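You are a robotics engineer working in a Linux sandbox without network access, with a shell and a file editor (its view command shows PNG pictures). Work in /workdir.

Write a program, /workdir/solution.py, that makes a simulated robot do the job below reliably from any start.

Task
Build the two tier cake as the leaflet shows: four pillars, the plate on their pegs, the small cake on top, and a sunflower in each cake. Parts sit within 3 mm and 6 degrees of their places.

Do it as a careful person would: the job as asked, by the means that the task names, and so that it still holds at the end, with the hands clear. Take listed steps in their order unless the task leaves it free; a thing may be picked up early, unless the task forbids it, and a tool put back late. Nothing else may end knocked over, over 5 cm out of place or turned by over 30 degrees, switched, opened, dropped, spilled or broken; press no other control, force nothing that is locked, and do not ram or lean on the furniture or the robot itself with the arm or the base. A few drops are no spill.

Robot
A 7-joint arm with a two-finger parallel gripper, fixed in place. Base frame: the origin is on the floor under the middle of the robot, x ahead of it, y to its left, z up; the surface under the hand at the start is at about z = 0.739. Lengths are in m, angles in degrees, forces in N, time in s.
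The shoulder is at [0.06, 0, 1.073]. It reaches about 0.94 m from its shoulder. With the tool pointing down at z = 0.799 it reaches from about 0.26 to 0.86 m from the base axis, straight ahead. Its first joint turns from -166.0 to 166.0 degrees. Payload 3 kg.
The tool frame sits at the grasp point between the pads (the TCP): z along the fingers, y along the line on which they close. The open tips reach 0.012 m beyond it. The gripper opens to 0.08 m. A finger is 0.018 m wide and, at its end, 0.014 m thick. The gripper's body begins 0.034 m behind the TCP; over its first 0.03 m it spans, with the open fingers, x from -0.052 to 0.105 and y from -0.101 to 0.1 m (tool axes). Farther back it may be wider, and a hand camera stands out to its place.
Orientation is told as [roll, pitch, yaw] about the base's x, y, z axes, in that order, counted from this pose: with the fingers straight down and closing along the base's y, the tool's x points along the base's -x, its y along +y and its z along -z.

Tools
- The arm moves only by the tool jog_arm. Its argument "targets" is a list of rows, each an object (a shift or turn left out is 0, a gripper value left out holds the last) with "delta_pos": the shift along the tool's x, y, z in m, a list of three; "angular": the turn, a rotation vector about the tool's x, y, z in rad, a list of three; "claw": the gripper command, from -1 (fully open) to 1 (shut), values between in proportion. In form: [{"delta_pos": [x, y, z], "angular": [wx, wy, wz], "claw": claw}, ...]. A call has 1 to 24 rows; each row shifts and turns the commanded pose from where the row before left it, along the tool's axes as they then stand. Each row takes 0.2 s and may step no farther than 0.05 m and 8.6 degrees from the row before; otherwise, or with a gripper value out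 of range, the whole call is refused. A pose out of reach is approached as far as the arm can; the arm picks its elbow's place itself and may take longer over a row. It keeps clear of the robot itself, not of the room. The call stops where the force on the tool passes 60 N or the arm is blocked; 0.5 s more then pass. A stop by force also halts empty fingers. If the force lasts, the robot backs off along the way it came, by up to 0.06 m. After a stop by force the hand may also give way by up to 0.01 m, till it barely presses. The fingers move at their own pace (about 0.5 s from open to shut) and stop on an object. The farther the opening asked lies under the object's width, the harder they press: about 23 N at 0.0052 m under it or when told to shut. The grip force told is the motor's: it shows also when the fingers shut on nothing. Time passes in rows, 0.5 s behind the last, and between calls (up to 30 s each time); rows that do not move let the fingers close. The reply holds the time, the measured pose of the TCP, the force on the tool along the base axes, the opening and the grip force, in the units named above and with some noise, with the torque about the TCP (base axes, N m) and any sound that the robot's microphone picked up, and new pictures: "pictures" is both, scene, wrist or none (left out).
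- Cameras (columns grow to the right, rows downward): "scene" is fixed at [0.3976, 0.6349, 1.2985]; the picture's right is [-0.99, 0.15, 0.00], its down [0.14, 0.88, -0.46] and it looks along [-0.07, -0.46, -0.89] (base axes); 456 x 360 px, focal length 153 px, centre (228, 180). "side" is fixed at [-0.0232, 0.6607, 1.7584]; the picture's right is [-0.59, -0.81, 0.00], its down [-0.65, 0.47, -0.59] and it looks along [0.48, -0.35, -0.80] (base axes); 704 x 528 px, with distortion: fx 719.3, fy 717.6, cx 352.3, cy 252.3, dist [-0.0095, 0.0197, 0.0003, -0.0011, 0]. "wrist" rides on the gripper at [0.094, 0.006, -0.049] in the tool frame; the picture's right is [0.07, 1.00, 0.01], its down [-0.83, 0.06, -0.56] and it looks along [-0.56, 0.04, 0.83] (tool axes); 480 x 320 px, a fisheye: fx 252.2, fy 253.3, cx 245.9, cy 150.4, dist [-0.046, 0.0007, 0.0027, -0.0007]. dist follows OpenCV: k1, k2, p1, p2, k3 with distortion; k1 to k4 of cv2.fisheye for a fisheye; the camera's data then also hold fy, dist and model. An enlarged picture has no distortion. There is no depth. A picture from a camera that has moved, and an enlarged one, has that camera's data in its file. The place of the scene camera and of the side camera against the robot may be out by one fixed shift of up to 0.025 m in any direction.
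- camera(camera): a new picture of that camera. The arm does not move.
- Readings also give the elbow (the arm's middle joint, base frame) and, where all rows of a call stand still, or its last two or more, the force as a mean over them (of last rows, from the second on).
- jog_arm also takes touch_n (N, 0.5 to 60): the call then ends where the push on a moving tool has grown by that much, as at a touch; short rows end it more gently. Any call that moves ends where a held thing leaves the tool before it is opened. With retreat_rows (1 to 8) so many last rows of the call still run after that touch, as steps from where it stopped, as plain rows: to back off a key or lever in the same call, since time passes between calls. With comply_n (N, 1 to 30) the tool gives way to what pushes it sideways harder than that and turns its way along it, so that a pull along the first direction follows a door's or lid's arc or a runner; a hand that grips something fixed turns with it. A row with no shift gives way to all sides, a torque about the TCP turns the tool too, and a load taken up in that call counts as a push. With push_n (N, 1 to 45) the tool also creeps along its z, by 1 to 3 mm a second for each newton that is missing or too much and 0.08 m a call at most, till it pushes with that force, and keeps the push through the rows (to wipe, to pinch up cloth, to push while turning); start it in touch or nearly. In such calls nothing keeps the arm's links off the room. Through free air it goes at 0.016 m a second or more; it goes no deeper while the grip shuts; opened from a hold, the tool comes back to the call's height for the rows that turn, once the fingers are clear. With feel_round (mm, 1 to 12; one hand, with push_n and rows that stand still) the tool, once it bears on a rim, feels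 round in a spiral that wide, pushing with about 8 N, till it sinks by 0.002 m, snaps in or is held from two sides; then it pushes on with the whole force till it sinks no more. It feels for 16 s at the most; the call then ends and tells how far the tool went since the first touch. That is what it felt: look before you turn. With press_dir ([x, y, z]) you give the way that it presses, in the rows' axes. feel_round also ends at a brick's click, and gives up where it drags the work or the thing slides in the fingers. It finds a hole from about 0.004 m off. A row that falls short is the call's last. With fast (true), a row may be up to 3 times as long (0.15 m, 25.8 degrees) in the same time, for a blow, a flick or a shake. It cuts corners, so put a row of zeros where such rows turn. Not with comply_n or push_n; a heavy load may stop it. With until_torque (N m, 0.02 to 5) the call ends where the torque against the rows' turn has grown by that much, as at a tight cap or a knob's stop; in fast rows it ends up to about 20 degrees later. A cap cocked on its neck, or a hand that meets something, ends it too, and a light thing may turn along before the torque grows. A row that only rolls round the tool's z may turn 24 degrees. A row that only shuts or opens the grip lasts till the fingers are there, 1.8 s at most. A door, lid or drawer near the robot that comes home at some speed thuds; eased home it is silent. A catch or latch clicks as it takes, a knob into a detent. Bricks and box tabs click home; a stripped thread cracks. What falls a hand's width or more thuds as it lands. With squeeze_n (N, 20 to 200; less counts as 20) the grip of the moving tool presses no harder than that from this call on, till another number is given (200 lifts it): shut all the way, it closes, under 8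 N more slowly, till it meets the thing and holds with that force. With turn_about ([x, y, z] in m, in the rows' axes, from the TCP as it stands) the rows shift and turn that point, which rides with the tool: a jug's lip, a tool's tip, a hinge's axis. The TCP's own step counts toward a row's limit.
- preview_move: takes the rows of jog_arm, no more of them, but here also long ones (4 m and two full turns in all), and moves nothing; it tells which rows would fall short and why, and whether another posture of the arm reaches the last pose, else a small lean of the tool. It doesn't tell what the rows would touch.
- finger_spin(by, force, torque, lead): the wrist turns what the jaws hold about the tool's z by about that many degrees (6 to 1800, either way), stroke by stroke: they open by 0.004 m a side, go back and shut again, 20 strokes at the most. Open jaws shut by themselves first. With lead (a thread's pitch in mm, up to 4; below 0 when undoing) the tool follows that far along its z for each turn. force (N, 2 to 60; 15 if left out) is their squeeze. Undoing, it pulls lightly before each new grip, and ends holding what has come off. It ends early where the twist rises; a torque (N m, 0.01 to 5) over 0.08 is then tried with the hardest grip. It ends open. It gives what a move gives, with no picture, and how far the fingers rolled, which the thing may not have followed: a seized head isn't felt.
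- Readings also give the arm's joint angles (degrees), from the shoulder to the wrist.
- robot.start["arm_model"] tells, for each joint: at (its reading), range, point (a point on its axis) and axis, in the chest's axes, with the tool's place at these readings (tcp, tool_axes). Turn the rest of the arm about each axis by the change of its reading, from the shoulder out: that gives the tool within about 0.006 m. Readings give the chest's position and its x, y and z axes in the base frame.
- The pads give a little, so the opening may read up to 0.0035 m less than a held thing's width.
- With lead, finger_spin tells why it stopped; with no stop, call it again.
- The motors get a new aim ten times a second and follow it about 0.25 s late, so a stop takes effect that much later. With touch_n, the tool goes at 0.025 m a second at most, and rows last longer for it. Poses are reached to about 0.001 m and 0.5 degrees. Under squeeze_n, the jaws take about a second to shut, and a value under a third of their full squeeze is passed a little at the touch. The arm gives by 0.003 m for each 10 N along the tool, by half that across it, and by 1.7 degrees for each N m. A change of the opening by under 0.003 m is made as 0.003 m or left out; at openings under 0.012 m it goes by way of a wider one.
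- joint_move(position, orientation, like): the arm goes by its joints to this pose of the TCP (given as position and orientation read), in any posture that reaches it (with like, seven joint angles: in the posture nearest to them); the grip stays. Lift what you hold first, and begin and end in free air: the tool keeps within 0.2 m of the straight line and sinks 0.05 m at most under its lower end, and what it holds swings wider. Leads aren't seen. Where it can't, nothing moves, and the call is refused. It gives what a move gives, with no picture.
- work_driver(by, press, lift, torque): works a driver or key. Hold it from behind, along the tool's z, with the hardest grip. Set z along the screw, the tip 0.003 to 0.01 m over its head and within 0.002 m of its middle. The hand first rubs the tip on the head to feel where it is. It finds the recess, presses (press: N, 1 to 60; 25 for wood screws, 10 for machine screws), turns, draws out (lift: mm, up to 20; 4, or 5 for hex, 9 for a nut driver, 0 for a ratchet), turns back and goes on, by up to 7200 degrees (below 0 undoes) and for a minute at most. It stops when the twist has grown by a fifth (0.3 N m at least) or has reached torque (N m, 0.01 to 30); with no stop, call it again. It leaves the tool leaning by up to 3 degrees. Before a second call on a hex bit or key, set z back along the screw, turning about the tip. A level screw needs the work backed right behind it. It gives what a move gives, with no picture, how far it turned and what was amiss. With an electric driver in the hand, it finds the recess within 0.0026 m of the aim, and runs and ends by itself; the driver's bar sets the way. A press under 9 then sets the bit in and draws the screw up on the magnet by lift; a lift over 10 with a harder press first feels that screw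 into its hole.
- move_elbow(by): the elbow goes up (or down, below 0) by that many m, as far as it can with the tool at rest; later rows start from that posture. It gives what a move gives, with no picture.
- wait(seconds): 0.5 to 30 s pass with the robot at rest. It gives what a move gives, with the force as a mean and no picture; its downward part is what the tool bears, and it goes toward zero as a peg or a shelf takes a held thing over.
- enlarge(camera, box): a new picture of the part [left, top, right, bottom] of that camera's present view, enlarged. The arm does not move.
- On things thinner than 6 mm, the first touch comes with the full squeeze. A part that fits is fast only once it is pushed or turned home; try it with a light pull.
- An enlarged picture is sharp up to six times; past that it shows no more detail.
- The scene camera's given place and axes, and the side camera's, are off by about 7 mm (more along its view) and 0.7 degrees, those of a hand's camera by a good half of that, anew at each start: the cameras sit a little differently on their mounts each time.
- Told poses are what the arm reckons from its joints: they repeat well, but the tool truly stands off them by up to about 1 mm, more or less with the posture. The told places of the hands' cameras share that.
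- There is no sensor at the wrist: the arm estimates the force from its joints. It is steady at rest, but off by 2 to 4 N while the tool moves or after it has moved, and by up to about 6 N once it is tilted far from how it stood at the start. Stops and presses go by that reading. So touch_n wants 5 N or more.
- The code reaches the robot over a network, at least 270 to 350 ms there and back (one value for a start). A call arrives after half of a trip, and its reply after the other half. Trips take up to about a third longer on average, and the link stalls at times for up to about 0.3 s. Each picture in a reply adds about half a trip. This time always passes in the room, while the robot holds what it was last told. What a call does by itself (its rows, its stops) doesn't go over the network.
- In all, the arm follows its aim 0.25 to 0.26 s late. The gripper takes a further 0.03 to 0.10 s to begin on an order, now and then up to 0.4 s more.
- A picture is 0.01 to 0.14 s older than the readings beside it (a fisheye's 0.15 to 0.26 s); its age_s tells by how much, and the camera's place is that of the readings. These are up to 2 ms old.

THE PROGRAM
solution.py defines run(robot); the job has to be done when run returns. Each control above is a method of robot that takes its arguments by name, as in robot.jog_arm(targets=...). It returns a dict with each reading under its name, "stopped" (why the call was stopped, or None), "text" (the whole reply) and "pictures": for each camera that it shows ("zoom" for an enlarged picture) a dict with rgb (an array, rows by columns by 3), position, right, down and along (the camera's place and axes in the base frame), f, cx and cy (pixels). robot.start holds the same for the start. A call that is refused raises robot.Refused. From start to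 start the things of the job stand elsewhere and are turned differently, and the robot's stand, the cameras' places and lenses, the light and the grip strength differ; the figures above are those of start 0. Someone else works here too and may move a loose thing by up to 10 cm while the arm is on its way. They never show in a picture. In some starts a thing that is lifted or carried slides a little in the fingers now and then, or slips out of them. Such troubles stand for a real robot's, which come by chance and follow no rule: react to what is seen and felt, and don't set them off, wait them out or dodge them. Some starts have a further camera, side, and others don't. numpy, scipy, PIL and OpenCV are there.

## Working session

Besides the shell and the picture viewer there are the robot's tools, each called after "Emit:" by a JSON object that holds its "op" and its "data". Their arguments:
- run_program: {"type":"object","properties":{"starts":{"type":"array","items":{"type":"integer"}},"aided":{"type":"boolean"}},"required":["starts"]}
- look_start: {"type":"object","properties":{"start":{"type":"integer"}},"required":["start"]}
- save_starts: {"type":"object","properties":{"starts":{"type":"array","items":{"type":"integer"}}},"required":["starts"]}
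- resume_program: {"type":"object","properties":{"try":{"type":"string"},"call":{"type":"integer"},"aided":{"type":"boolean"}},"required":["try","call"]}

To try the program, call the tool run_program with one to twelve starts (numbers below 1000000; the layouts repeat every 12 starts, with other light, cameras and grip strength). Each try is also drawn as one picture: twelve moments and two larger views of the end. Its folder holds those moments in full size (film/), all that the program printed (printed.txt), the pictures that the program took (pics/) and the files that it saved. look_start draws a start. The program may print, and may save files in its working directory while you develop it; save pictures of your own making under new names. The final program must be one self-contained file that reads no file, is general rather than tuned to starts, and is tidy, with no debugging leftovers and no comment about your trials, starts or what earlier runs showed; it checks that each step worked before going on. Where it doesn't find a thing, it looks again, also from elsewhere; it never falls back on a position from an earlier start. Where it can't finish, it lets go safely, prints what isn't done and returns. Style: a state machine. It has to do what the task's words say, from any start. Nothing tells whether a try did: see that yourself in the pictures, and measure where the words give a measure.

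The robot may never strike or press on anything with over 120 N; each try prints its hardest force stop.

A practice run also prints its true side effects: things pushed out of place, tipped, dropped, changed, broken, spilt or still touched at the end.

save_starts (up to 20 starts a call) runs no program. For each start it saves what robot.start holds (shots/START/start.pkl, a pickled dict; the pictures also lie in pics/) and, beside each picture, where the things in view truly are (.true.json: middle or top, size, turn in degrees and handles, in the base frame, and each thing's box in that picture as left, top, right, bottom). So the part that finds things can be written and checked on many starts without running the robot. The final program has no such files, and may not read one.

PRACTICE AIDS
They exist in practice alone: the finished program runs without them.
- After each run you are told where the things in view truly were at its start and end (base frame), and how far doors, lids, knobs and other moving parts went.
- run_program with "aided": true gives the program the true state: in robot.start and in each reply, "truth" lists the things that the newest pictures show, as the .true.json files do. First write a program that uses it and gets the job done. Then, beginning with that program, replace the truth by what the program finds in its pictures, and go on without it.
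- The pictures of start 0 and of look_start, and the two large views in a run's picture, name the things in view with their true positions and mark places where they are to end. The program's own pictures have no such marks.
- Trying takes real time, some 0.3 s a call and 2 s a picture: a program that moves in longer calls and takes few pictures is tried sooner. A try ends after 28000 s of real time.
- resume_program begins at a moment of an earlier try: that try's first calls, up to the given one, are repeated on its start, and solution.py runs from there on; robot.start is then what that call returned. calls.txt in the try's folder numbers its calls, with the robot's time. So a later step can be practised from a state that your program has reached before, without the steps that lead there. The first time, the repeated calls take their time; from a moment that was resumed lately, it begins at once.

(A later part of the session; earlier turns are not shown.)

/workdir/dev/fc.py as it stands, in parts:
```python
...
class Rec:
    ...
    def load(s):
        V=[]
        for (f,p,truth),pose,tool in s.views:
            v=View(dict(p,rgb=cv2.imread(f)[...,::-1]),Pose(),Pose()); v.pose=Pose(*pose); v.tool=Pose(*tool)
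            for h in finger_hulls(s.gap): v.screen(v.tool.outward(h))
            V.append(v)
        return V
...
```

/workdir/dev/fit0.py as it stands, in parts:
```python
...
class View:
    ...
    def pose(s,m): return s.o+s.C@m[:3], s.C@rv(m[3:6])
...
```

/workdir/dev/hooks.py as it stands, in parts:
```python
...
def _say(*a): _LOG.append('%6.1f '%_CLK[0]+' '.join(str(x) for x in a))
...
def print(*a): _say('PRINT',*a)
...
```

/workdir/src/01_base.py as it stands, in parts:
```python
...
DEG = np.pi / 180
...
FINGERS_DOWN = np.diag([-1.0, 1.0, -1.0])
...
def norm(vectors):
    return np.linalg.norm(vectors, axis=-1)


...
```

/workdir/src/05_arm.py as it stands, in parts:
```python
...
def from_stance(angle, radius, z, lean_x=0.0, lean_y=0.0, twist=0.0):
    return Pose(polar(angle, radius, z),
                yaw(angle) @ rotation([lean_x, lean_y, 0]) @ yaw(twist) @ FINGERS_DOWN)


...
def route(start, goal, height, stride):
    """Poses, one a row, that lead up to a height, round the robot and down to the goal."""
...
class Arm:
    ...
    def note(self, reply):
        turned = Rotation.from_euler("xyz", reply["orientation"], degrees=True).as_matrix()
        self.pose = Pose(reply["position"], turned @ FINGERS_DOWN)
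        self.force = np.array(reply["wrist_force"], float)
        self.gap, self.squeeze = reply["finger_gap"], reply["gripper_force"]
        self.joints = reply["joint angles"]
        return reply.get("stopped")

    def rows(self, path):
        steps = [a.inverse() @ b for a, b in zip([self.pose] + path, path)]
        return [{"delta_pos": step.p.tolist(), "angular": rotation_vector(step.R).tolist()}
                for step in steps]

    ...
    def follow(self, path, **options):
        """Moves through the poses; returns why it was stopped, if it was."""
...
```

```bash
cd /workdir && python - <<'P'
import pickle,numpy as np
T=pickle.load(open('runs/050_start97/tape.pkl','rb'))
for i,(n,k,r) in enumerate(T[:104]):
    if n in('jog_arm','joint_move'):
        p=np.array(r['position']); print(i,n[:5],round(r['clock']),'b%.0f r%.2f z%.2f'%(np.degrees(np.arctan2(p[1],p[0]-.06)),np.hypot(p[0]-.06,p[1]),p[2]),[round(a) for a in r['joint angles']],np.round(r['elbow'],2), 'SHORT' if 'out of reach' in r['text'] else '')
print(T[99][2]['text'])
print(T[105][2]['text'])
P
grep -i -m5 'refus' runs/050_start97/calls.txt; sed -n 95,110p runs/050_start97/calls.txt | cut -c1-250
```

```text
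2 jog_a 5 b108 r0.38 z1.12 [28, -71, 54, 137, 50, 98, -46] [-0.22 -0.07  1.22] 
9 jog_a 12 b108 r0.38 z1.12 [28, -71, 54, 137, 50, 98, -46] [-0.22 -0.07  1.22] SHORT
12 jog_a 16 b108 r0.38 z1.12 [28, -71, 54, 137, 50, 98, -46] [-0.22 -0.07  1.22] SHORT
15 jog_a 20 b108 r0.38 z1.12 [28, -71, 54, 137, 50, 98, -46] [-0.22 -0.07  1.22] SHORT
20 jog_a 26 b108 r0.38 z1.12 [28, -71, 54, 137, 50, 98, -46] [-0.22 -0.07  1.22] SHORT
23 jog_a 30 b108 r0.38 z1.12 [28, -71, 54, 137, 50, 98, -46] [-0.22 -0.07  1.22] SHORT
26 jog_a 34 b108 r0.38 z1.12 [28, -71, 54, 137, 50, 98, -46] [-0.22 -0.07  1.22] SHORT
29 jog_a 38 b108 r0.38 z1.12 [28, -71, 54, 137, 50, 98, -46] [-0.22 -0.07  1.22] SHORT
32 jog_a 42 b108 r0.38 z1.12 [28, -71, 54, 137, 50, 98, -46] [-0.22 -0.07  1.22] SHORT
35 jog_a 45 b108 r0.38 z1.12 [28, -71, 54, 137, 50, 98, -46] [-0.22 -0.07  1.22] SHORT
38 jog_a 49 b108 r0.38 z1.12 [28, -71, 54, 137, 50, 98, -46] [-0.22 -0.07  1.22] SHORT
41 jog_a 52 b108 r0.38 z1.12 [28, -71, 54, 137, 50, 98, -46] [-0.22 -0.07  1.22] SHORT
44 jog_a 56 b108 r0.38 z1.12 [28, -71, 54, 137, 50, 98, -46] [-0.22 -0.07  1.22] SHORT
47 jog_a 60 b108 r0.38 z1.12 [28, -71, 54, 137, 50, 98, -46] [-0.22 -0.07  1.22] SHORT
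50 jog_a 63 b108 r0.38 z1.12 [28, -71, 54, 137, 50, 98, -46] [-0.22 -0.07  1.22] SHORT
53 jog_a 67 b108 r0.38 z1.12 [28, -71, 54, 137, 50, 98, -46] [-0.22 -0.07  1.22] SHORT
56 jog_a 72 b108 r0.38 z1.13 [28, -71, 53, 137, 50, 98, -46] [-0.22 -0.07  1.22] 
59 jog_a 75 b108 r0.38 z1.13 [28, -71, 53, 137, 50, 98, -46] [-0.22 -0.07  1.22] SHORT
62 jog_a 78 b108 r0.38 z1.13 [28, -71, 53, 137, 50, 98, -46] [-0.22 -0.07  1.22] SHORT
65 jog_a 82 b108 r0.38 z1.13 [28, -71, 53, 137, 50, 98, -46] [-0.22 -0.07  1.22] SHORT
68 jog_a 85 b108 r0.38 z1.13 [28, -71, 53, 137, 50, 98, -46] [-0.22 -0.07  1.22] SHORT
71 jog_a 88 b108 r0.38 z1.13 [28, -71, 53, 137, 50, 98, -46] [-0.22 -0.07  1.22] SHORT
74 jog_a 91 b108 r0.38 z1.13 [28, -71, 53, 137, 50, 98, -46] [-0.22 -0.07  1.22] SHORT
75 jog_a 92 b108 r0.38 z1.13 [28, -71, 53, 137, 50, 98, -46] [-0.22 -0.07  1.22] SHORT
78 jog_a 96 b108 r0.38 z1.13 [28, -71, 53, 137, 50, 98, -46] [-0.22 -0.07  1.22] SHORT
81 jog_a 99 b108 r0.38 z1.13 [28, -71, 53, 137, 50, 98, -46] [-0.22 -0.07  1.22] SHORT
84 jog_a 102 b108 r0.38 z1.13 [28, -71, 53, 137, 50, 98, -46] [-0.22 -0.07  1.22] SHORT
87 jog_a 106 b108 r0.38 z1.13 [28, -71, 53, 137, 50, 98, -46] [-0.22 -0.07  1.22] SHORT
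90 jog_a 111 b108 r0.57 z1.13 [-7, -77, 66, 102, 71, 110, -42] [-0.23  0.11  1.18] SHORT
93 jog_a 127 b102 r0.46 z1.09 [-2, -92, 59, 126, 72, 116, -54] [-0.25  0.08  1.1 ] SHORT
96 jog_a 131 b100 r0.45 z1.09 [-5, -96, 57, 127, 74, 120, -55] [-0.25  0.1   1.09] SHORT
99 jog_a 139 b98 r0.50 z1.08 [-8, -87, 63, 120, 73, 111, -50] [-0.24  0.12  1.13] SHORT
102 jog_a 143 b100 r0.53 z1.08 [-7, -81, 68, 115, 72, 106, -46] [-0.24  0.11  1.15] SHORT
clock: 139.4
position: [-0.0091, 0.4934, 1.081]
orientation: [0.1, 0.3, 98.0]
wrist_force: [-3.1, -0.9, 0.2]
moment: [0.12, -0.26, -0.02]
finger_gap: 0.08
gripper_force: 0.0
joint angles: [-7.7, -86.8, 63.4, 120.0, 72.9, 111.3, -49.7]
elbow: [-0.2408, 0.115, 1.128]
out of reach, approached as far as the arm can: row 3 (row 3: the arm would meet the robot's body; short by 0.027 m and 1.0 degrees)
joints allow a turn about the tool's z of: [0.0, -30.0]
chest position: [-0.0001, 0.0, 1.073]
chest axes: [[1.0, 0.0, 0.0], [0.0, 1.0, 0.0], [0.0, 0.0, 1.0]]
would fall short: row 1, 2, 3, 4, 5, 6, 7, 8, 9, 10, 11, 12, 13 (row 1: the arm would meet the robot's body; short by 0.005 m and 2.0 degrees; another posture of the arm reaches the last pose)
95 129.2 s enlarge
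96 130.6 s jog_arm
97 132.4 s wait
98 132.7 s enlarge
99 139.4 s jog_arm
100 141.1 s wait
101 141.4 s enlarge
102 143.1 s jog_arm
103 144.8 s wait
104 145.1 s enlarge
105 146.3 s preview_move
106 146.6 s preview_move
107 147.0 s preview_move
108 147.4 s preview_move
109 147.7 s preview_move
110 148.1 s preview_move
```

```bash
cd /workdir && python - <<'P'
import pickle,numpy as np,glob
T=pickle.load(open('runs/050_start97/tape.pkl','rb'))
print(T[0][2]['text'][:700]); print(T[0][2]['arm_model'])
for i in range(1,12): print(i,T[i][0],len((T[i][1] or {}).get('targets',[])),T[i][2].get('joint angles'))
print(T[9][2]['text'])
for d in sorted(glob.glob('runs/050_*')):
    T=pickle.load(open(d+'/tape.pkl','rb')); r=T[0][2]; p=r['position']
    jm=[(i,[round(a) for a in T[i-1][2].get('joint angles',[])],[round(a) for a in t[2]['joint angles']]) for i,t in enumerate(T) if t[0]=='joint_move']
    print(d,'b%.0f r%.2f'%(np.degrees(np.arctan2(p[1],p[0]-.06)),np.hypot(p[0]-.06,p[1])),r['orientation'],[round(a) for a in r['joint angles']],len(jm),jm[:2],'short',sum('out of reach' in t[2].get('text','') for t in T))
P
head -30 runs/050_start97/log.txt | cut -c1-220; sed -n 1,12p runs/050_start97/calls.txt
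```

```text
clock: 0.0
position: [-0.1584, 0.3785, 1.1267]
orientation: [0.0, 0.0, 0.0]
wrist_force: [0.0, 0.0, 0.0]
moment: [0.0, 0.0, 0.0]
finger_gap: 0.08
gripper_force: 0.0
joint angles: [54.1, -40.4, 53.7, 130.9, 32.3, 78.0, 92.7]
elbow: [-0.092, -0.097, 1.3449]
chest position: [-0.0001, 0.0, 1.073]
chest axes: [[1.0, -0.0004, 0.0], [0.0004, 1.0, 0.0], [0.0, 0.0, 1.0]]
{'at': [54.09, -40.44, 53.73, 130.87, 32.31, 78.01, 92.67], 'range': [[-164.0, 164.0], [-99.0, 99.0], [-164.0, 164.0], [6.0, 174.0], [-164.0, 164.0], [-33.0, 179.0], [-209.0, 119.0]], 'point': [[0.06, 0.0, 0.0], [0.06, 0.0, 0.0], [-0.0602, -0.166, 0.2405], [-0.0923, -0.0969, 0.2722], [-0.1544, 0.2907, 0.2605], [-0.1544, 0.2907, 0.2605], [-0.1585, 0.3786, 0.1535]], 'axis': [[0.0, 0.0, 1.0], [-0.81, 0.5864, 0.0], [-0.3804, -0.5254, 0.7611], [-0.839, -0.1501, -0.523], [-0.0453, 0.9771, -0.2078], [-0.9989, -0.0463, -0.0001], [0.0001, -0.0001, -1.0]], 'slides': [False, False, False, False, False, False, False], 'tcp': [-0.1585, 0.3786, 0.0535], 'tool_axes': [[-1.0, 0.0003, -0.0001], [0.0003, 1.0, -0.0001], [0.0001, -0.0001, -1.0]]}
1 camera 0 None
2 jog_arm 16 [28.1, -70.8, 54.0, 137.4, 50.3, 97.9, -46.4]
3 wait 0 [28.1, -70.8, 54.0, 137.4, 50.3, 97.8, -46.3]
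4 camera 0 None
5 wait 0 [28.1, -70.8, 54.0, 137.4, 50.3, 97.8, -46.3]
6 camera 0 None
7 wait 0 [28.1, -70.8, 54.0, 137.4, 50.3, 97.8, -46.3]
8 camera 0 None
9 jog_arm 13 [28.1, -70.8, 54.0, 137.4, 50.3, 97.8, -46.3]
10 wait 0 [28.1, -70.8, 54.0, 137.4, 50.3, 97.8, -46.3]
11 enlarge 0 None
clock: 12.4
position: [-0.0572, 0.3615, 1.1188]
orientation: [0.1, 0.2, 107.9]
wrist_force: [-2.4, -0.9, 1.2]
moment: [0.16, -0.03, -0.05]
finger_gap: 0.08
gripper_force: 0.1
joint angles: [28.1, -70.8, 54.0, 137.4, 50.3, 97.8, -46.3]
elbow: [-0.2213, -0.0737, 1.223]
out of reach, approached as far as the arm can: row 1 (row 1: the arm would meet the robot's body; short by 0.011 m and 1.0 degrees)
joints allow a turn about the tool's z of: [150.0, 0.0]
chest position: [-0.0001, 0.0, 1.073]
chest axes: [[1.0, 0.0, 0.0], [0.0, 1.0, 0.0], [0.0, 0.0, 1.0]]
runs/050_start88 b84 r0.37 [0.0, 0.0, 0.1] [76, -27, 7, 154, 4, 52, 80] 14 [(17, [85, 12, -29, 127, 8, 42, 67], [60, 10, -4, 127, 1, 42, 72]), (39, [40, -15, 23, 141, 7, 53, -81], [56, -14, 7, 141, 2, 53, -77])] short 0
runs/050_start89 b33 r0.33 [-0.1, 0.2, 0.0] [32, -42, 0, 151, 0, 71, 32] 55 [(42, [37, -38, 31, 142, 19, 72, -17], [59, -33, 12, 143, 6, 69, -5]), (55, [10, -35, -22, 142, -13, 70, 12], [-9, -32, -5, 143, -3, 69, 3])] short 0
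runs/050_start90 b15 r0.39 [0.0, 0.0, 0.0] [20, -29, -5, 144, -2, 64, 17] 9 [(42, [44, -39, 36, 142, 23, 74, -20], [75, -32, 11, 143, 6, 69, -5]), (55, [26, -35, -23, 143, -14, 70, 12], [4, -32, -5, 143, -3, 68, 2])] short 0
runs/050_start91 b-64 r0.51 [0.0, 0.0, 0.0] [-62, -5, -2, 127, 0, 58, -64] 9 [(9, [-38, -35, 26, 142, 15, 72, -14], [-18, -32, 8, 142, 5, 70, -4]), (37, [-54, 18, 21, 116, -8, 48, -164], [-38, 16, 3, 116, -1, 48, -169])] short 0
runs/050_start92 b31 r0.44 [0.0, 0.0, 0.0] [31, -17, 1, 142, 0, 55, 31] 9 [(42, [41, -41, 37, 140, 24, 76, -22], [73, -32, 11, 141, 6, 71, -6]), (55, [25, -35, -23, 141, -14, 72, 12], [7, -32, -8, 141, -4, 71, 4])] short 0
runs/050_start93 b15 r0.35 [-0.1, 0.0, 0.0] [14, -37, 1, 147, 1, 70, 14] 12 [(9, [47, -34, 21, 142, 12, 70, -11], [64, -32, 6, 143, 3, 69, -3]), (19, [38, 14, -26, 124, 9, 44, 67], [17, 13, -4, 124, 2, 44, 72])] short 0
runs/050_start94 b48 r0.48 [0.0, 0.0, -0.1] [48, -9, 0, 135, 0, 54, 48] 14 [(18, [44, 13, -24, 122, 7, 46, 68], [26, 12, -5, 122, 1, 46, 72]), (37, [2, 9, 21, 128, -5, 43, -166], [18, 9, 6, 128, -1, 43, -169])] short 0
runs/050_start95 b85 r0.39 [0.0, 0.0, 0.0] [75, -25, 11, 152, 6, 53, 81] 25 [(11, [68, 13, -28, 107, 7, 62, -4], [44, 12, -3, 107, 0, 62, 0]), (42, [50, -40, 36, 141, 24, 75, -22], [78, -33, 14, 142, 8, 71, -7])] short 0
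runs/050_start96 b37 r0.49 [-0.1, 0.1, 0.1] [35, -11, 2, 124, 0, 67, 37] 12 [(36, [49, -11, -21, 150, -7, 40, -165], [29, -10, -2, 151, -1, 39, -169]), (43, [32, -44, 41, 141, 28, 77, -25], [63, -34, 17, 142, 10, 70, -9])] short 0
runs/050_start97 b120 r0.44 [0.0, 0.0, 0.0] [54, -40, 54, 131, 32, 78, 93] 0 [] short 184
runs/050_start98 b88 r0.47 [0.0, 0.0, 0.1] [64, -15, 22, 129, 6, 65, 83] 11 [(53, [44, -34, -21, 143, -12, 70, 11], [29, -32, -8, 143, -4, 69, 4]), (72, [59, 4, 28, 107, -3, 69, 2], [80, 4, 6, 107, -1, 69, 0])] short 0
runs/050_start99 b-26 r0.34 [0.0, 0.0, 0.0] [-22, -40, -4, 150, -3, 70, -24] 10 [(9, [4, -34, 22, 142, 13, 71, -12], [24, -32, 5, 142, 3, 69, -2]), (43, [28, -41, 36, 140, 24, 76, -21], [57, -33, 14, 141, 8, 71, -7])] short 0
   0.0 STATE survey sunflower in the large cake call 1
   5.0  #2 jog_ 16  [-0.0571, 0.3615, 1.1187] [0.1, 0.2, 108.0] F [-2.2, -0.8, 1.2] gap 0.08 0.0   j28,54
   6.7  #3 wait 0 {'seconds': 0.5} [-0.0571, 0.3615, 1.1188] [0.1, 0.2, 107.9] F [-2.2, -0.9, 1.3] gap 0.08 0.0   j28,54
   8.6  #5 wait 0 {'seconds': 0.5} [-0.0571, 0.3615, 1.1188] [0.1, 0.2, 107.9] F [-2.2, -1.0, 1.2] gap 0.08 0.0   j28,54
  10.5  #7 wait 0 {'seconds': 0.5} [-0.0571, 0.3615, 1.1188] [0.1, 0.2, 107.9] F [-2.2, -0.9, 1.3] gap 0.08 0.1   j28,54
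  12.4  #9 jog_ 13  [-0.0572, 0.3615, 1.1188] [0.1, 0.2, 107.9] F [-2.4, -0.9, 1.2] gap 0.08 0.1  ["out of reach, approached as far as the arm can: row 1 (row 1: the arm would meet the robot's body; short by 0.011 m and 
  14.1  #10 wait 0 {'seconds': 0.5} [-0.0571, 0.3615, 1.1188] [0.1, 0.2, 107.9] F [-2.3, -0.9, 1.3] gap 0.08 0.0   j28,54
  14.1   fit1 find_large_cake q 0.11 p [264.41 484.96 834.3 ] tilt [-0. -0.] hd 0.0 11.6:0.11/47 moved [21.41 13.96 -0.  ]
  14.1   fit2 locate_cake q 0.32 p [248.59 473.76 857.08] tilt [-0. -0.] hd 10.9 11.6:0.10/47 10.1:0.30/100 5:0.39/144 moved [ 7.38  5.22 -4.1 ]
  16.4  #12 jog_ 6  [-0.0571, 0.3615, 1.1188] [0.1, 0.2, 107.9] F [-2.3, -0.9, 1.2] gap 0.08 0.0  ["out of reach, approached as far as the arm can: row 1 (row 1: the arm would meet the robot's body; short by 0.012 m and 
  18.1  #13 wait 0 {'seconds': 0.5} [-0.0572, 0.3615, 1.1188] [0.1, 0.2, 107.9] F [-2.3, -0.9, 1.3] gap 0.08 0.0   j28,54
  19.9  #15 jog_ 13  [-0.0572, 0.3615, 1.1188] [0.1, 0.2, 107.9] F [-2.3, -0.8, 1.2] gap 0.08 0.0  ["out of reach, approached as far as the arm can: row 1 (row 1: the arm would meet the robot's body; short by 0.011 m and
  21.6  #16 wait 0 {'seconds': 0.5} [-0.0572, 0.3615, 1.1188] [0.1, 0.2, 107.9] F [-2.5, -0.8, 1.2] gap 0.08 0.0   j28,54
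  21.6   fit3 find_large_cake q 0.11 p [264.51 484.81 834.3 ] tilt [-0. -0.] hd -0.0 11.6:0.11/47 moved [21.51 13.81 -0.  ]
  21.6   fit4 locate_cake q 0.32 p [247.41 472.97 858.75] tilt [ 0. -0.] hd 10.9 11.6:0.10/47 10.1:0.28/100 5:0.41/144 moved [ 6.11  4.55 -2.43]
  24.3  #18 wait 0 {'seconds': 0.5} [-0.0572, 0.3615, 1.1188] [0.1, 0.2, 107.9] F [-2.4, -0.8, 1.2] gap 0.08 0.0   j28,54
  26.2  #20 jog_ 13  [-0.0571, 0.3615, 1.1188] [0.1, 0.2, 107.9] F [-2.3, -0.8, 1.2] gap 0.08 0.1  ["out of reach, approached as far as the arm can: row 1 (row 1: the arm would meet the robot's body; short by 0.011 m and
  27.9  #21 wait 0 {'seconds': 0.5} [-0.0571, 0.3615, 1.1188] [0.1, 0.2, 107.9] F [-2.4, -0.9, 1.2] gap 0.08 0.1   j28,54
  27.9   fit5 find_large_cake q 0.12 p [264.47 484.61 834.3 ] tilt [-0.  0.] hd 0.0 11.6:0.12/47 moved [21.47 13.61 -0.  ]
  27.9   fit6 locate_cake q 0.35 p [247.36 472.97 858.77] tilt [ 0. -0.] hd 10.9 11.6:0.12/47 10.1:0.30/100 5:0.44/144 moved [ 6.1   4.74 -2.41]
  30.3  #23 jog_ 10  [-0.0571, 0.3615, 1.1188] [0.1, 0.2, 107.9] F [-2.4, -1.0, 1.1] gap 0.08 0.1  ["out of reach, approached as far as the arm can: row 1 (row 1: the arm would meet the robot's body; short by 0.014 m and
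  32.0  #24 wait 0 {'seconds': 0.5} [-0.0572, 0.3615, 1.1188] [0.1, 0.2, 107.9] F [-2.3, -0.9, 1.2] gap 0.08 0.0   j28,54
  34.0  #26 jog_ 13  [-0.0571, 0.3615, 1.1188] [0.1, 0.2, 107.9] F [-2.4, -0.9, 1.1] gap 0.08 0.0  ["out of reach, approached as far as the arm can: row 1 (row 1: the arm would meet the robot's body; short by 0.011 m and
  35.7  #27 wait 0 {'seconds': 0.5} [-0.0571, 0.3615, 1.1188] [0.1, 0.2, 107.9] F [-2.4, -0.9, 1.2] gap 0.08 0.0   j28,54
  35.7   fit7 find_large_cake q 0.10 p [264.39 485.06 834.3 ] tilt [0. 0.] hd -0.0 11.6:0.10/47 moved [21.39 14.06 -0.  ]
  35.7   fit8 locate_cake q 0.83 p [259.75 488.65 838.86] tilt [0.   0.02] hd 14.9 11.6:0.88/47 10.1:0.63/100 5:0.91/144 moved [ 18.56  20.01 -22.32]
  35.7 STATE calibrate sunflower in the large cake call 28
  38.2  #29 jog_ 11  [-0.0571, 0.3616, 1.1188] [0.1, 0.2, 107.9] F [-2.5, -0.9, 1.3] gap 0.08 0.0  ["out of reach, approached as far as the arm can: row 1 (row 1: the arm would meet the robot's body; short by 0.012 m and
  39.9  #30 wait 0 {'seconds': 0.5} [-0.0572, 0.3615, 1.1188] [0.1, 0.2, 107.9] F [-2.5, -0.9, 1.3] gap 0.08 0.1   j28,54
  41.6  #32 jog_ 17  [-0.0572, 0.3615, 1.1188] [0.1, 0.2, 107.9] F [-2.6, -0.8, 1.2] gap 0.08 0.1  ["out of reach, approached as far as the arm can: row 1 (row 1: the arm would meet the robot's body; short by 0.009 m and
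1 0.2 s camera
2 5.0 s jog_arm
3 6.7 s wait
4 7.0 s camera
5 8.6 s wait
6 9.0 s camera
7 10.5 s wait
8 10.9 s camera
9 12.4 s jog_arm
10 14.1 s wait
11 14.4 s enlarge
12 16.4 s jog_arm
```

View /workdir/runs/050_start97/film.png

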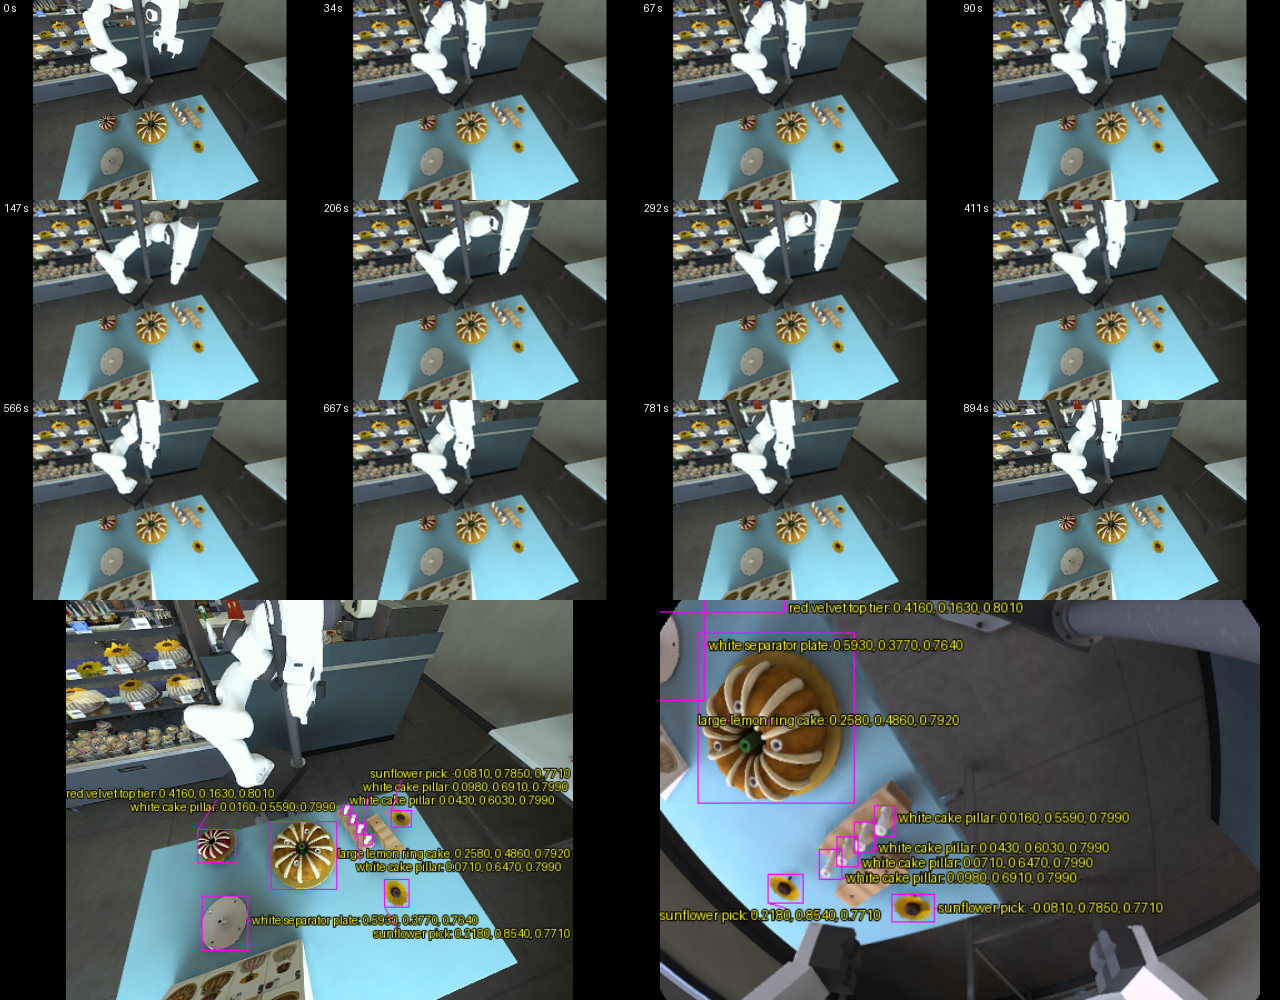

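```bash
cd /workdir && python - <<'P'
import pickle,numpy as np,glob,re
S={}
for f in glob.glob('shots/*/start.pkl'):
    r=pickle.load(open(f,'rb')); S[int(f.split('/')[1])]={k:r[k] for k in('position','joint angles','elbow')}
for f in glob.glob('runs/*/tape.pkl'):
    n=int(re.search(r'start(\d+)',f).group(1))
    if n in S: continue
    try: r=pickle.load(open(f,'rb'))[0][2]
    except Exception: continue
    if r['clock']==0: S[n]=r
for n in sorted(S,key=lambda n:(n%12,n)):
    r=S[n];p=r['position'];b=np.degrees(np.arctan2(p[1],p[0]-.06))
    if abs(b)>80 or abs(r['joint angles'][2])>15: print(n%12,n,'b%.0f r%.2f z%.2f'%(b,np.hypot(p[0]-.06,p[1]),p[2]),[round(a) for a in r['joint angles']],np.round(r['elbow'],2))
print(len(S))
P
ls runs/050_start97/pics | head -5; ls runs/050_start97/film
```

```text
0 72 b81 r0.36 z1.12 [74, -36, 6, 146, 4, 70, 78] [ 0.02 -0.11  1.38]
1 1 b84 r0.41 z1.06 [74, -23, 10, 144, 4, 58, 80] [ 0.03 -0.04  1.4 ]
1 61 b102 r0.45 z1.09 [62, -23, 36, 134, 15, 65, 90] [-0.01 -0.03  1.39]
1 73 b104 r0.45 z1.04 [68, -18, 35, 139, 12, 57, 94] [ 0.   -0.01  1.39]
1 85 b101 r0.51 z1.05 [29, -16, 70, 128, 17, 59, 89] [-0.03  0.04  1.38]
1 97 b120 r0.44 z1.13 [54, -40, 54, 131, 32, 78, 93] [-0.09 -0.1   1.34]
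2 2 b92 r0.52 z1.07 [73, -5, 18, 124, 2, 61, 90] [0.05 0.06 1.39]
2 62 b83 r0.46 z1.08 [76, -16, 7, 135, 2, 61, 81] [ 0.05 -0.01  1.4 ]
2 98 b88 r0.47 z1.10 [64, -15, 22, 129, 6, 65, 83] [0.03 0.01 1.4 ]
4 4 b101 r0.47 z1.02 [36, -21, 63, 136, 23, 56, 84] [-0.05  0.01  1.38]
4 16 b106 r0.43 z1.09 [74, -24, 29, 138, 13, 64, 95] [ 0.   -0.05  1.39]
4 52 b93 r0.56 z1.04 [93, 4, 0, 119, 0, 58, 93] [0.05 0.1  1.38]
4 64 b56 r0.45 z1.09 [77, -19, -19, 134, -7, 64, 62] [ 0.08 -0.04  1.4 ]
4 76 b87 r0.46 z1.00 [69, -11, 18, 141, 5, 49, 83] [0.04 0.02 1.4 ]
4 88 b84 r0.37 z1.02 [76, -27, 7, 154, 4, 52, 80] [ 0.03 -0.06  1.39]
5 77 b-20 r0.43 z1.05 [-1, -20, -18, 142, -8, 57, -14] [ 0.02 -0.03  1.4 ]
7 7 b-36 r0.45 z1.09 [14, -26, -46, 134, -20, 66, -20] [-0.01 -0.08  1.38]
7 19 b-34 r0.37 z1.02 [-14, -29, -20, 154, -12, 54, -24] [-0.03 -0.01  1.39]
7 31 b-52 r0.45 z1.11 [1, -29, -47, 133, -22, 70, -33] [-0.04 -0.06  1.38]
7 55 b-40 r0.39 z1.07 [-12, -30, -26, 146, -14, 62, -28] [-0.04 -0.02  1.38]
8 68 b81 r0.43 z1.03 [77, -18, 4, 143, 2, 54, 80] [ 0.05 -0.01  1.4 ]
11 47 b97 r0.44 z1.12 [59, -25, 34, 132, 14, 70, 85] [-0.02 -0.04  1.39]
11 71 b82 r0.44 z1.05 [75, -18, 7, 141, 2, 56, 80] [ 0.05 -0.01  1.4 ]
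11 95 b85 r0.39 z1.02 [75, -25, 11, 152, 6, 53, 81] [ 0.03 -0.06  1.39]
84
000_scene.json
000_scene.png
000_side.json
000_side.png
000_wrist.json
00_0s.png
01_34s.png
02_67s.png
03_90s.png
04_147s.png
05_206s.png
06_292s.png
07_411s.png
08_566s.png
09_667s.png
10_781s.png
11_894s.png
```

Emit:
{"op": "save_starts", "data": {"starts": [97,1201,1213,1225,1237,1249,1261,1273,1285,1297,1309,1321]}}

```text
shots/97: start.pkl, pics/000_scene.true.json, pics/000_wrist.true.json, pics/000_side.true.json
shots/1201: start.pkl, pics/000_scene.true.json, pics/000_wrist.true.json, pics/000_side.true.json
shots/1213: start.pkl, pics/000_scene.true.json, pics/000_wrist.true.json, pics/000_side.true.json
shots/1225: start.pkl, pics/000_scene.true.json, pics/000_wrist.true.json, pics/000_side.true.json
shots/1237: start.pkl, pics/000_scene.true.json, pics/000_wrist.true.json, pics/000_side.true.json
shots/1249: start.pkl, pics/000_scene.true.json, pics/000_wrist.true.json, pics/000_side.true.json
shots/1261: start.pkl, pics/000_scene.true.json, pics/000_wrist.true.json, pics/000_side.true.json
shots/1273: start.pkl, pics/000_scene.true.json, pics/000_wrist.true.json, pics/000_side.true.json
shots/1285: start.pkl, pics/000_scene.true.json, pics/000_wrist.true.json, pics/000_side.true.json
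shots/1297: start.pkl, pics/000_scene.true.json, pics/000_wrist.true.json, pics/000_side.true.json
shots/1309: start.pkl, pics/000_scene.true.json, pics/000_wrist.true.json, pics/000_side.true.json
shots/1321: start.pkl, pics/000_scene.true.json, pics/000_wrist.true.json, pics/000_side.true.json
```

```bash
cd /workdir && python - <<'P'
import pickle,numpy as np,glob,re
for n in range(1201,1322,12):
    r=pickle.load(open(f'shots/{n}/start.pkl','rb'));p=r['position'];b=np.degrees(np.arctan2(p[1],p[0]-.06))
    print(n%12,n,'b%.0f r%.2f z%.2f'%(b,np.hypot(p[0]-.06,p[1]),p[2]),[round(a) for a in r['joint angles']],np.round(r['elbow'],2), {k:np.round(v['position'],2).tolist() for k,v in r['pictures'].items() if k!='wrist'})
r=pickle.load(open(f'shots/97/start.pkl','rb')); print({k:np.round(v['position'],2).tolist() for k,v in r['pictures'].items()})
from PIL import Image
a=[Image.open(f'shots/97/pics/000_{c}.png') for c in('scene','wrist','side')]
im=Image.new('RGB',(1400,860)); im.paste(a[0].resize((a[0].width*3//2,a[0].height*3//2)),(0,0)); im.paste(a[1],(0,540)); im.paste(a[2],(700,0)); im.save('/tmp/a.png')
P
```

```text
1 1201 b62 r0.48 z1.03 [62, -9, 0, 136, 0, 53, 62] [0.08 0.03 1.4 ] {'scene': [0.39, 0.64, 1.3], 'side': [-0.89, 0.62, 1.67]}
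1 1213 b25 r0.43 z1.07 [25, -20, 0, 141, 0, 60, 26] [ 0.03 -0.01  1.4 ] {'scene': [0.39, 0.64, 1.46], 'side': [-0.6, 0.57, 1.48]}
1 1225 b31 r0.50 z1.07 [31, -9, 0, 128, 0, 61, 31] [0.09 0.02 1.4 ] {'scene': [0.23, 0.5, 1.46], 'side': [0.38, -0.34, 1.42]}
1 1237 b87 r0.43 z1.03 [68, -18, 19, 144, 7, 54, 82] [ 0.03 -0.01  1.4 ] {'scene': [0.39, 0.64, 1.3], 'side': [0.51, -0.38, 1.89]}
1 1249 b50 r0.44 z1.08 [50, -18, 0, 137, 0, 61, 50] [ 0.05 -0.02  1.4 ] {'scene': [0.06, 0.65, 1.46], 'side': [-0.56, 0.77, 1.48]}
1 1261 b36 r0.44 z1.08 [34, -20, 2, 139, 1, 61, 35] [ 0.04 -0.01  1.4 ] {'scene': [0.4, 0.64, 1.46], 'side': [-0.68, 0.72, 1.9]}
1 1273 b28 r0.40 z1.08 [25, -27, 2, 145, 1, 62, 27] [-0.01 -0.03  1.39] {'scene': [0.39, 0.64, 1.46], 'side': [-0.44, 0.65, 1.66]}
1 1285 b52 r0.47 z1.07 [52, -12, 0, 133, 0, 60, 52] [0.07 0.01 1.4 ] {'scene': [0.39, 0.64, 1.46], 'side': [-0.52, 0.52, 1.58]}
1 1297 b83 r0.54 z1.07 [82, -1, 1, 119, 0, 62, 83] [0.07 0.08 1.39] {'scene': [0.39, 0.64, 1.3], 'side': [0.3, -0.21, 1.61]}
1 1309 b87 r0.45 z1.06 [66, -18, 20, 138, 7, 59, 82] [ 0.03 -0.01  1.4 ] {'scene': [0.39, 0.64, 1.46], 'side': [0.31, -0.32, 1.47]}
1 1321 b81 r0.36 z1.03 [79, -31, 2, 155, 2, 55, 80] [ 0.04 -0.09  1.39] {'scene': [0.39, 0.64, 1.3], 'side': [0.64, -0.1, 1.59]}
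{'scene': [0.39, 0.64, 1.46], 'wrist': [-0.25, 0.37, 1.18], 'side': [0.44, -0.23, 1.6]}
```

View /tmp/a.png

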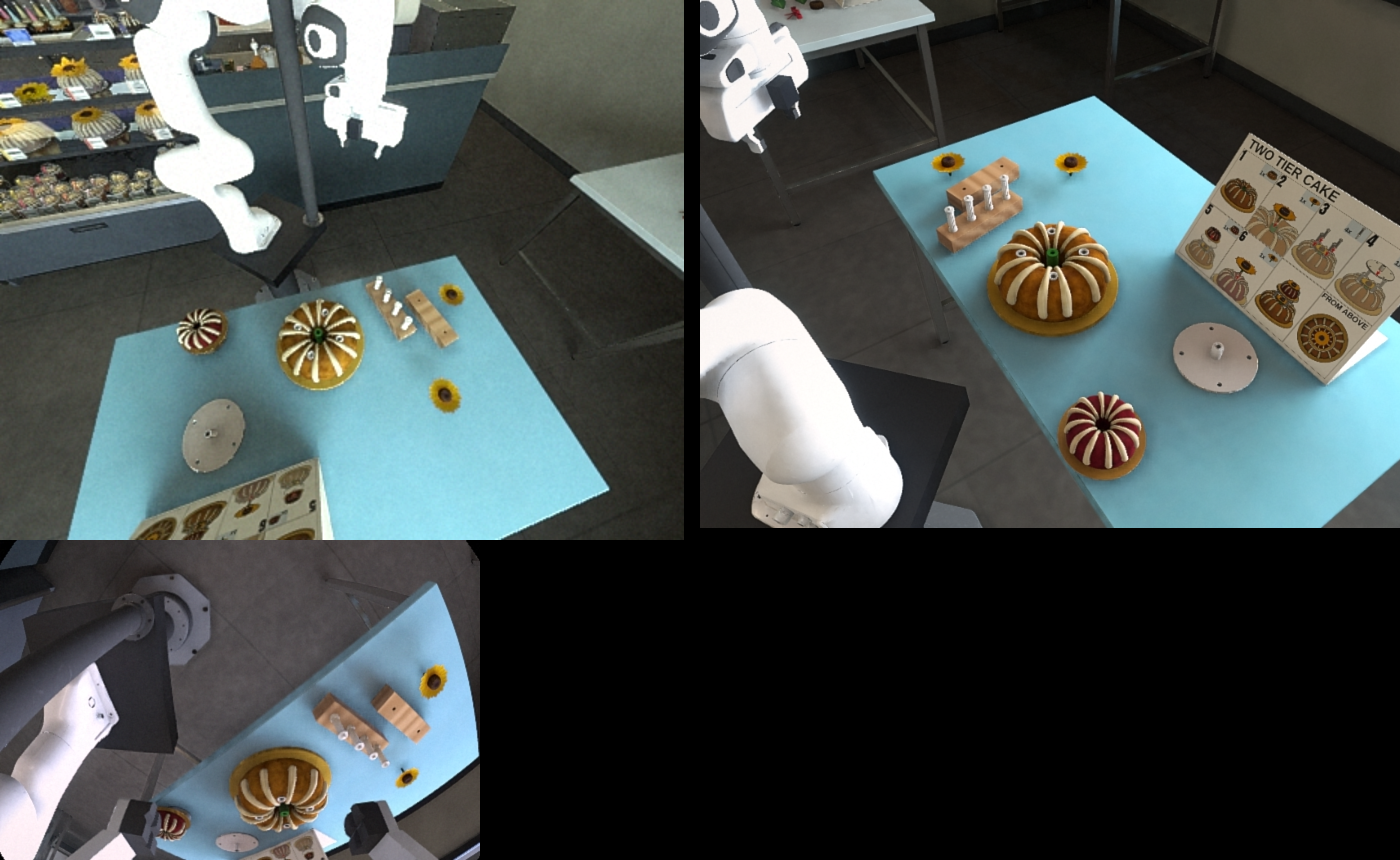

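```bash
cd /workdir && python - <<'P'
import pickle,numpy as np,cv2
r=pickle.load(open('shots/97/start.pkl','rb'))
def ray(c,u,v):
    p=r['pictures'][c]; R=np.array([p['right'],p['down'],p['along']]).T
    x=np.array([(u-p['cx'])/p['f'],(v-p['cy'])/(p.get('fy') or p['f'])])
    if p.get('model')=='fisheye':
        x=cv2.fisheye.undistortPoints(x[None,None],np.eye(3),np.array(p['dist']))[0,0]
    d=R@np.r_[x,1]; return np.array(p['position']),d/np.linalg.norm(d)
def tri(*rs):
    A=sum(np.eye(3)-np.outer(d,d) for o,d in rs); b=sum((np.eye(3)-np.outer(d,d))@o for o,d in rs); return np.linalg.solve(A,b)
print(tri(ray('wrist',133,75),ray('scene',209,147)))
for px in((285/1.5,0),(300/1.5,120/1.5)):
    o,d=ray('scene',*px); t=(0.16-o[1])/d[1]; print(o+t*d)
P
cat dev/d16.py; head -30 dev/d12.py
```

```text
[-0.16453841  0.1695011   0.71600953]
[-0.19833663  0.16        1.3443948 ]
[-0.19039178  0.16        1.11020531]

_v=Job.verify
def _verify(s):
    r=_v(s); raise StopIteration
_verify.__name__='verify'; Job.verify=_verify
_sw=Job.sweep
def _sweep(s):
    r=_sw(s)
    for e in s.robot.tape[::-1]:
        L=[t for t in e[2].get('truth') or [] if t['name'].startswith('sunfl') and t['tilt']>20]
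        if L: s.spots[FLOWER].sort(key=lambda p:norm((p.p-L[0]['centre'])[:2])); break
    return r
_sweep.__name__='sweep'; Job.sweep=_sweep

def _cake(rec):
    for e in rec.tape[::-1]:
        for t in e[2].get('truth') or []:
            if t['name'].startswith('red'): return t
def _grip(t,roll=15,tips=18,off=0,aside=36.8):
    S=t['size'][0]/.1455; part=Pose((*t['centre'][:2],t['foot_top_z'][0]),yaw((t['yaw']+19+off)*DEG))
    K=replace(SMALL_CAKE,roll=roll*DEG,tips=tips*MM,aside=aside*MM)
    return min([g for g,_ in grips(K,part,S,0)][::2],key=strain),S
class _Exp:
    def __init__(s,rec): s.rec=rec; s.arm=Arm(rec)
    def claw(s,g,**k):
        return s.arm.note(s.rec.jog_arm(targets=[{"claw":float(1-g/.04)}]+[{"delta_pos":[0,0,0]}]*2,**k))
    def run(s):
        a=s.arm; g,S=_grip(_cake(s.rec)); w=51*MM*S
        a.set_gap(w+8.4*MM); a.follow(route(a.pose,Job.before(g),1.02,.045)); a.slide(g,.02,touch_n=9); s.rec.camera(camera='wrist')
        for rep in range(9):
            for name,k in (('sq20',dict(squeeze_n=20)),('free',dict(squeeze_n=200))):
                s.claw(w+8.4*MM,**k); a.rest(); a.rest(); s.claw(w-6*MM,**k); o=[]
                for i in range(8): o.append('%.1f/%.0f'%((a.gap-w)/MM+6,a.squeeze)); a.rest()
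                _say('EXP',name,*o)
        a.set_gap(w+8.4*MM); a.slide(Job.before(g),.04); s.rec.camera(camera='wrist')
_START=_Exp
```

```bash
cd /workdir && cat > dev/d17.py <<'P'

class _Exp:
    def __init__(s,rec): s.rec=rec; s.arm=Arm(rec)
    def jm(s,pose,like=None):
        ang=Rotation.from_matrix(pose.R @ FINGERS_DOWN).as_euler("xyz", degrees=True)
        try:
            s.arm.note(s.rec.joint_move(position=pose.p.tolist(),orientation=ang.tolist(),**({'like':like} if like else {}))); s.rec.camera(camera='scene'); return True
        except s.rec.Refused as e: _say('REFUSED',pose.p,e); return False
    def run(s):
        a=s.arm
        for b,r,z in ((90,.38,1.12),(60,.38,1.12),(0,.38,1.12),(-60,.38,1.12),(60,.6,1.12),(60,.38,1.4),(0,.38,1.4),(-60,.38,1.4),(60,.3,1.5),(-110,.38,1.2)):
            if s.jm(from_stance(b*DEG,r,z),[float(b),-30.,0.,140.,0.,70.,0.]): _say('OK',b,r,z); return
_START=_Exp
P
./mk dev/d17.py
```

```text
(no output)
```

Emit:
{"op": "run_program", "data": {"starts": [97], "aided": true}}

```text
start 97: the program ran to its end; ended at 3 s after 10 calls; force stops 0; side effects: none; picture: runs/052_start97/film.png
truly, at the start (base frame, m): large lemon ring cake middle [0.258, 0.486, 0.792], turned -120.0 degrees; white cake pillar middle [0.016, 0.559, 0.799], turned 161.0 degrees; white cake pillar middle [0.043, 0.603, 0.799], turned -120.0 degrees; white cake pillar middle [0.071, 0.647, 0.799], turned 130.0 degrees; white cake pillar middle [0.098, 0.691, 0.799], turned 61.0 degrees; sunflower pick middle [-0.081, 0.785, 0.771], turned 35.0 degrees; white separator plate middle [0.593, 0.377, 0.764], turned -36.0 degrees; red velvet top tier middle [0.416, 0.163, 0.801], turned 147.0 degrees; sunflower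 pick middle [0.218, 0.854, 0.771], turned 47.0 degrees
truly, at the end (base frame, m): large lemon ring cake middle [0.258, 0.486, 0.792], turned -120.0 degrees; white cake pillar middle [0.016, 0.559, 0.799], turned 161.0 degrees; white cake pillar middle [0.043, 0.603, 0.799], turned -120.0 degrees; white cake pillar middle [0.071, 0.647, 0.799], turned 130.0 degrees; white cake pillar middle [0.098, 0.691, 0.799], turned 61.0 degrees; sunflower pick middle [-0.081, 0.785, 0.771], turned 35.0 degrees; white separator plate middle [0.593, 0.377, 0.764], turned -36.0 degrees; red velvet top tier middle [0.416, 0.163, 0.801], turned 147.0 degrees; sunflower pick middle [0.218, 0.854, 0.771], turned 47.0 degrees
```

```bash
cd /workdir && cut -c1-330 runs/$(ls runs | tail -1)/log.txt
```

```text
   0.0 REFUSED [0.06 0.38 1.12] it found no way there; nothing moved
   0.0 REFUSED [0.25 0.33 1.12] it found no way there; nothing moved
   0.0 REFUSED [0.44 0.   1.12] it found no way there; nothing moved
   0.0 REFUSED [ 0.25 -0.33  1.12] it found no way there; nothing moved
   0.0 REFUSED [0.36 0.52 1.12] it found no way there; nothing moved
   0.0 REFUSED [0.25 0.33 1.4 ] it found no way there; nothing moved
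   0.0 REFUSED [0.44 0.   1.4 ] it found no way there; nothing moved
   0.0 REFUSED [ 0.25 -0.33  1.4 ] it found no way there; nothing moved
   0.0 REFUSED [0.21 0.26 1.5 ] it found no way there; nothing moved
   0.0 REFUSED [-0.07 -0.36  1.2 ] it found no way there; nothing moved
```

```bash
cd /workdir && cat > dev/d17.py <<'P'

class _Exp:
    def __init__(s,rec): s.rec=rec; s.arm=Arm(rec)
    def go(s,b,r,z,*a):
        g=from_stance(b*DEG,r,z,*a); s.arm.follow(route(s.arm.pose,g,0,.045)); s.rec.camera(camera='scene'); _say('J',s.arm.joints)
    def run(s):
        a=s.arm
        s.go(155,.36,1.2); s.go(155,.3,1.45)
        for r in (.3,.24,.2,.17,.14):
            for z in (1.4,1.48,1.54):
                for tw in (0,90):
                    g=from_stance(155*DEG,r,z,0,0,tw*DEG); h=from_stance(70*DEG,r,z,0,0,tw*DEG)
                    p=route(a.pose,g,0,.045); p=p[::-(len(p)//6+1)][::-1]; q=route(g,h,0,.045); q=q[::-(len(q)//16+1)][::-1]
                    _say('TRY',r,z,tw,len(p),len(q),s.rec.r.preview_move(targets=a.rows(p+q))['text'][:230])
_START=_Exp
P
./mk dev/d17.py
```

```text
(no output)
```

Emit:
{"op": "run_program", "data": {"starts": [97], "aided": true}}

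```text
start 97: the program ran to its end; ended at 20 s after 34 calls; force stops 0; side effects: none; picture: runs/053_start97/film.png
truly, at the start (base frame, m): large lemon ring cake middle [0.258, 0.486, 0.792], turned -120.0 degrees; white cake pillar middle [0.016, 0.559, 0.799], turned 161.0 degrees; white cake pillar middle [0.043, 0.603, 0.799], turned -120.0 degrees; white cake pillar middle [0.071, 0.647, 0.799], turned 130.0 degrees; white cake pillar middle [0.098, 0.691, 0.799], turned 61.0 degrees; sunflower pick middle [-0.081, 0.785, 0.771], turned 35.0 degrees; white separator plate middle [0.593, 0.377, 0.764], turned -36.0 degrees; red velvet top tier middle [0.416, 0.163, 0.801], turned 147.0 degrees; sunflower pick middle [0.218, 0.854, 0.771], turned 47.0 degrees
truly, at the end (base frame, m): large lemon ring cake middle [0.258, 0.486, 0.792], turned -120.0 degrees; white cake pillar middle [0.016, 0.559, 0.799], turned 161.0 degrees; white cake pillar middle [0.043, 0.603, 0.799], turned -120.0 degrees; white cake pillar middle [0.071, 0.647, 0.799], turned 130.0 degrees; white cake pillar middle [0.098, 0.691, 0.799], turned 61.0 degrees; sunflower pick middle [-0.081, 0.785, 0.771], turned 35.0 degrees; white separator plate middle [0.593, 0.377, 0.764], turned -36.0 degrees; red velvet top tier middle [0.416, 0.163, 0.801], turned 147.0 degrees; sunflower pick middle [0.218, 0.854, 0.771], turned 47.0 degrees
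```

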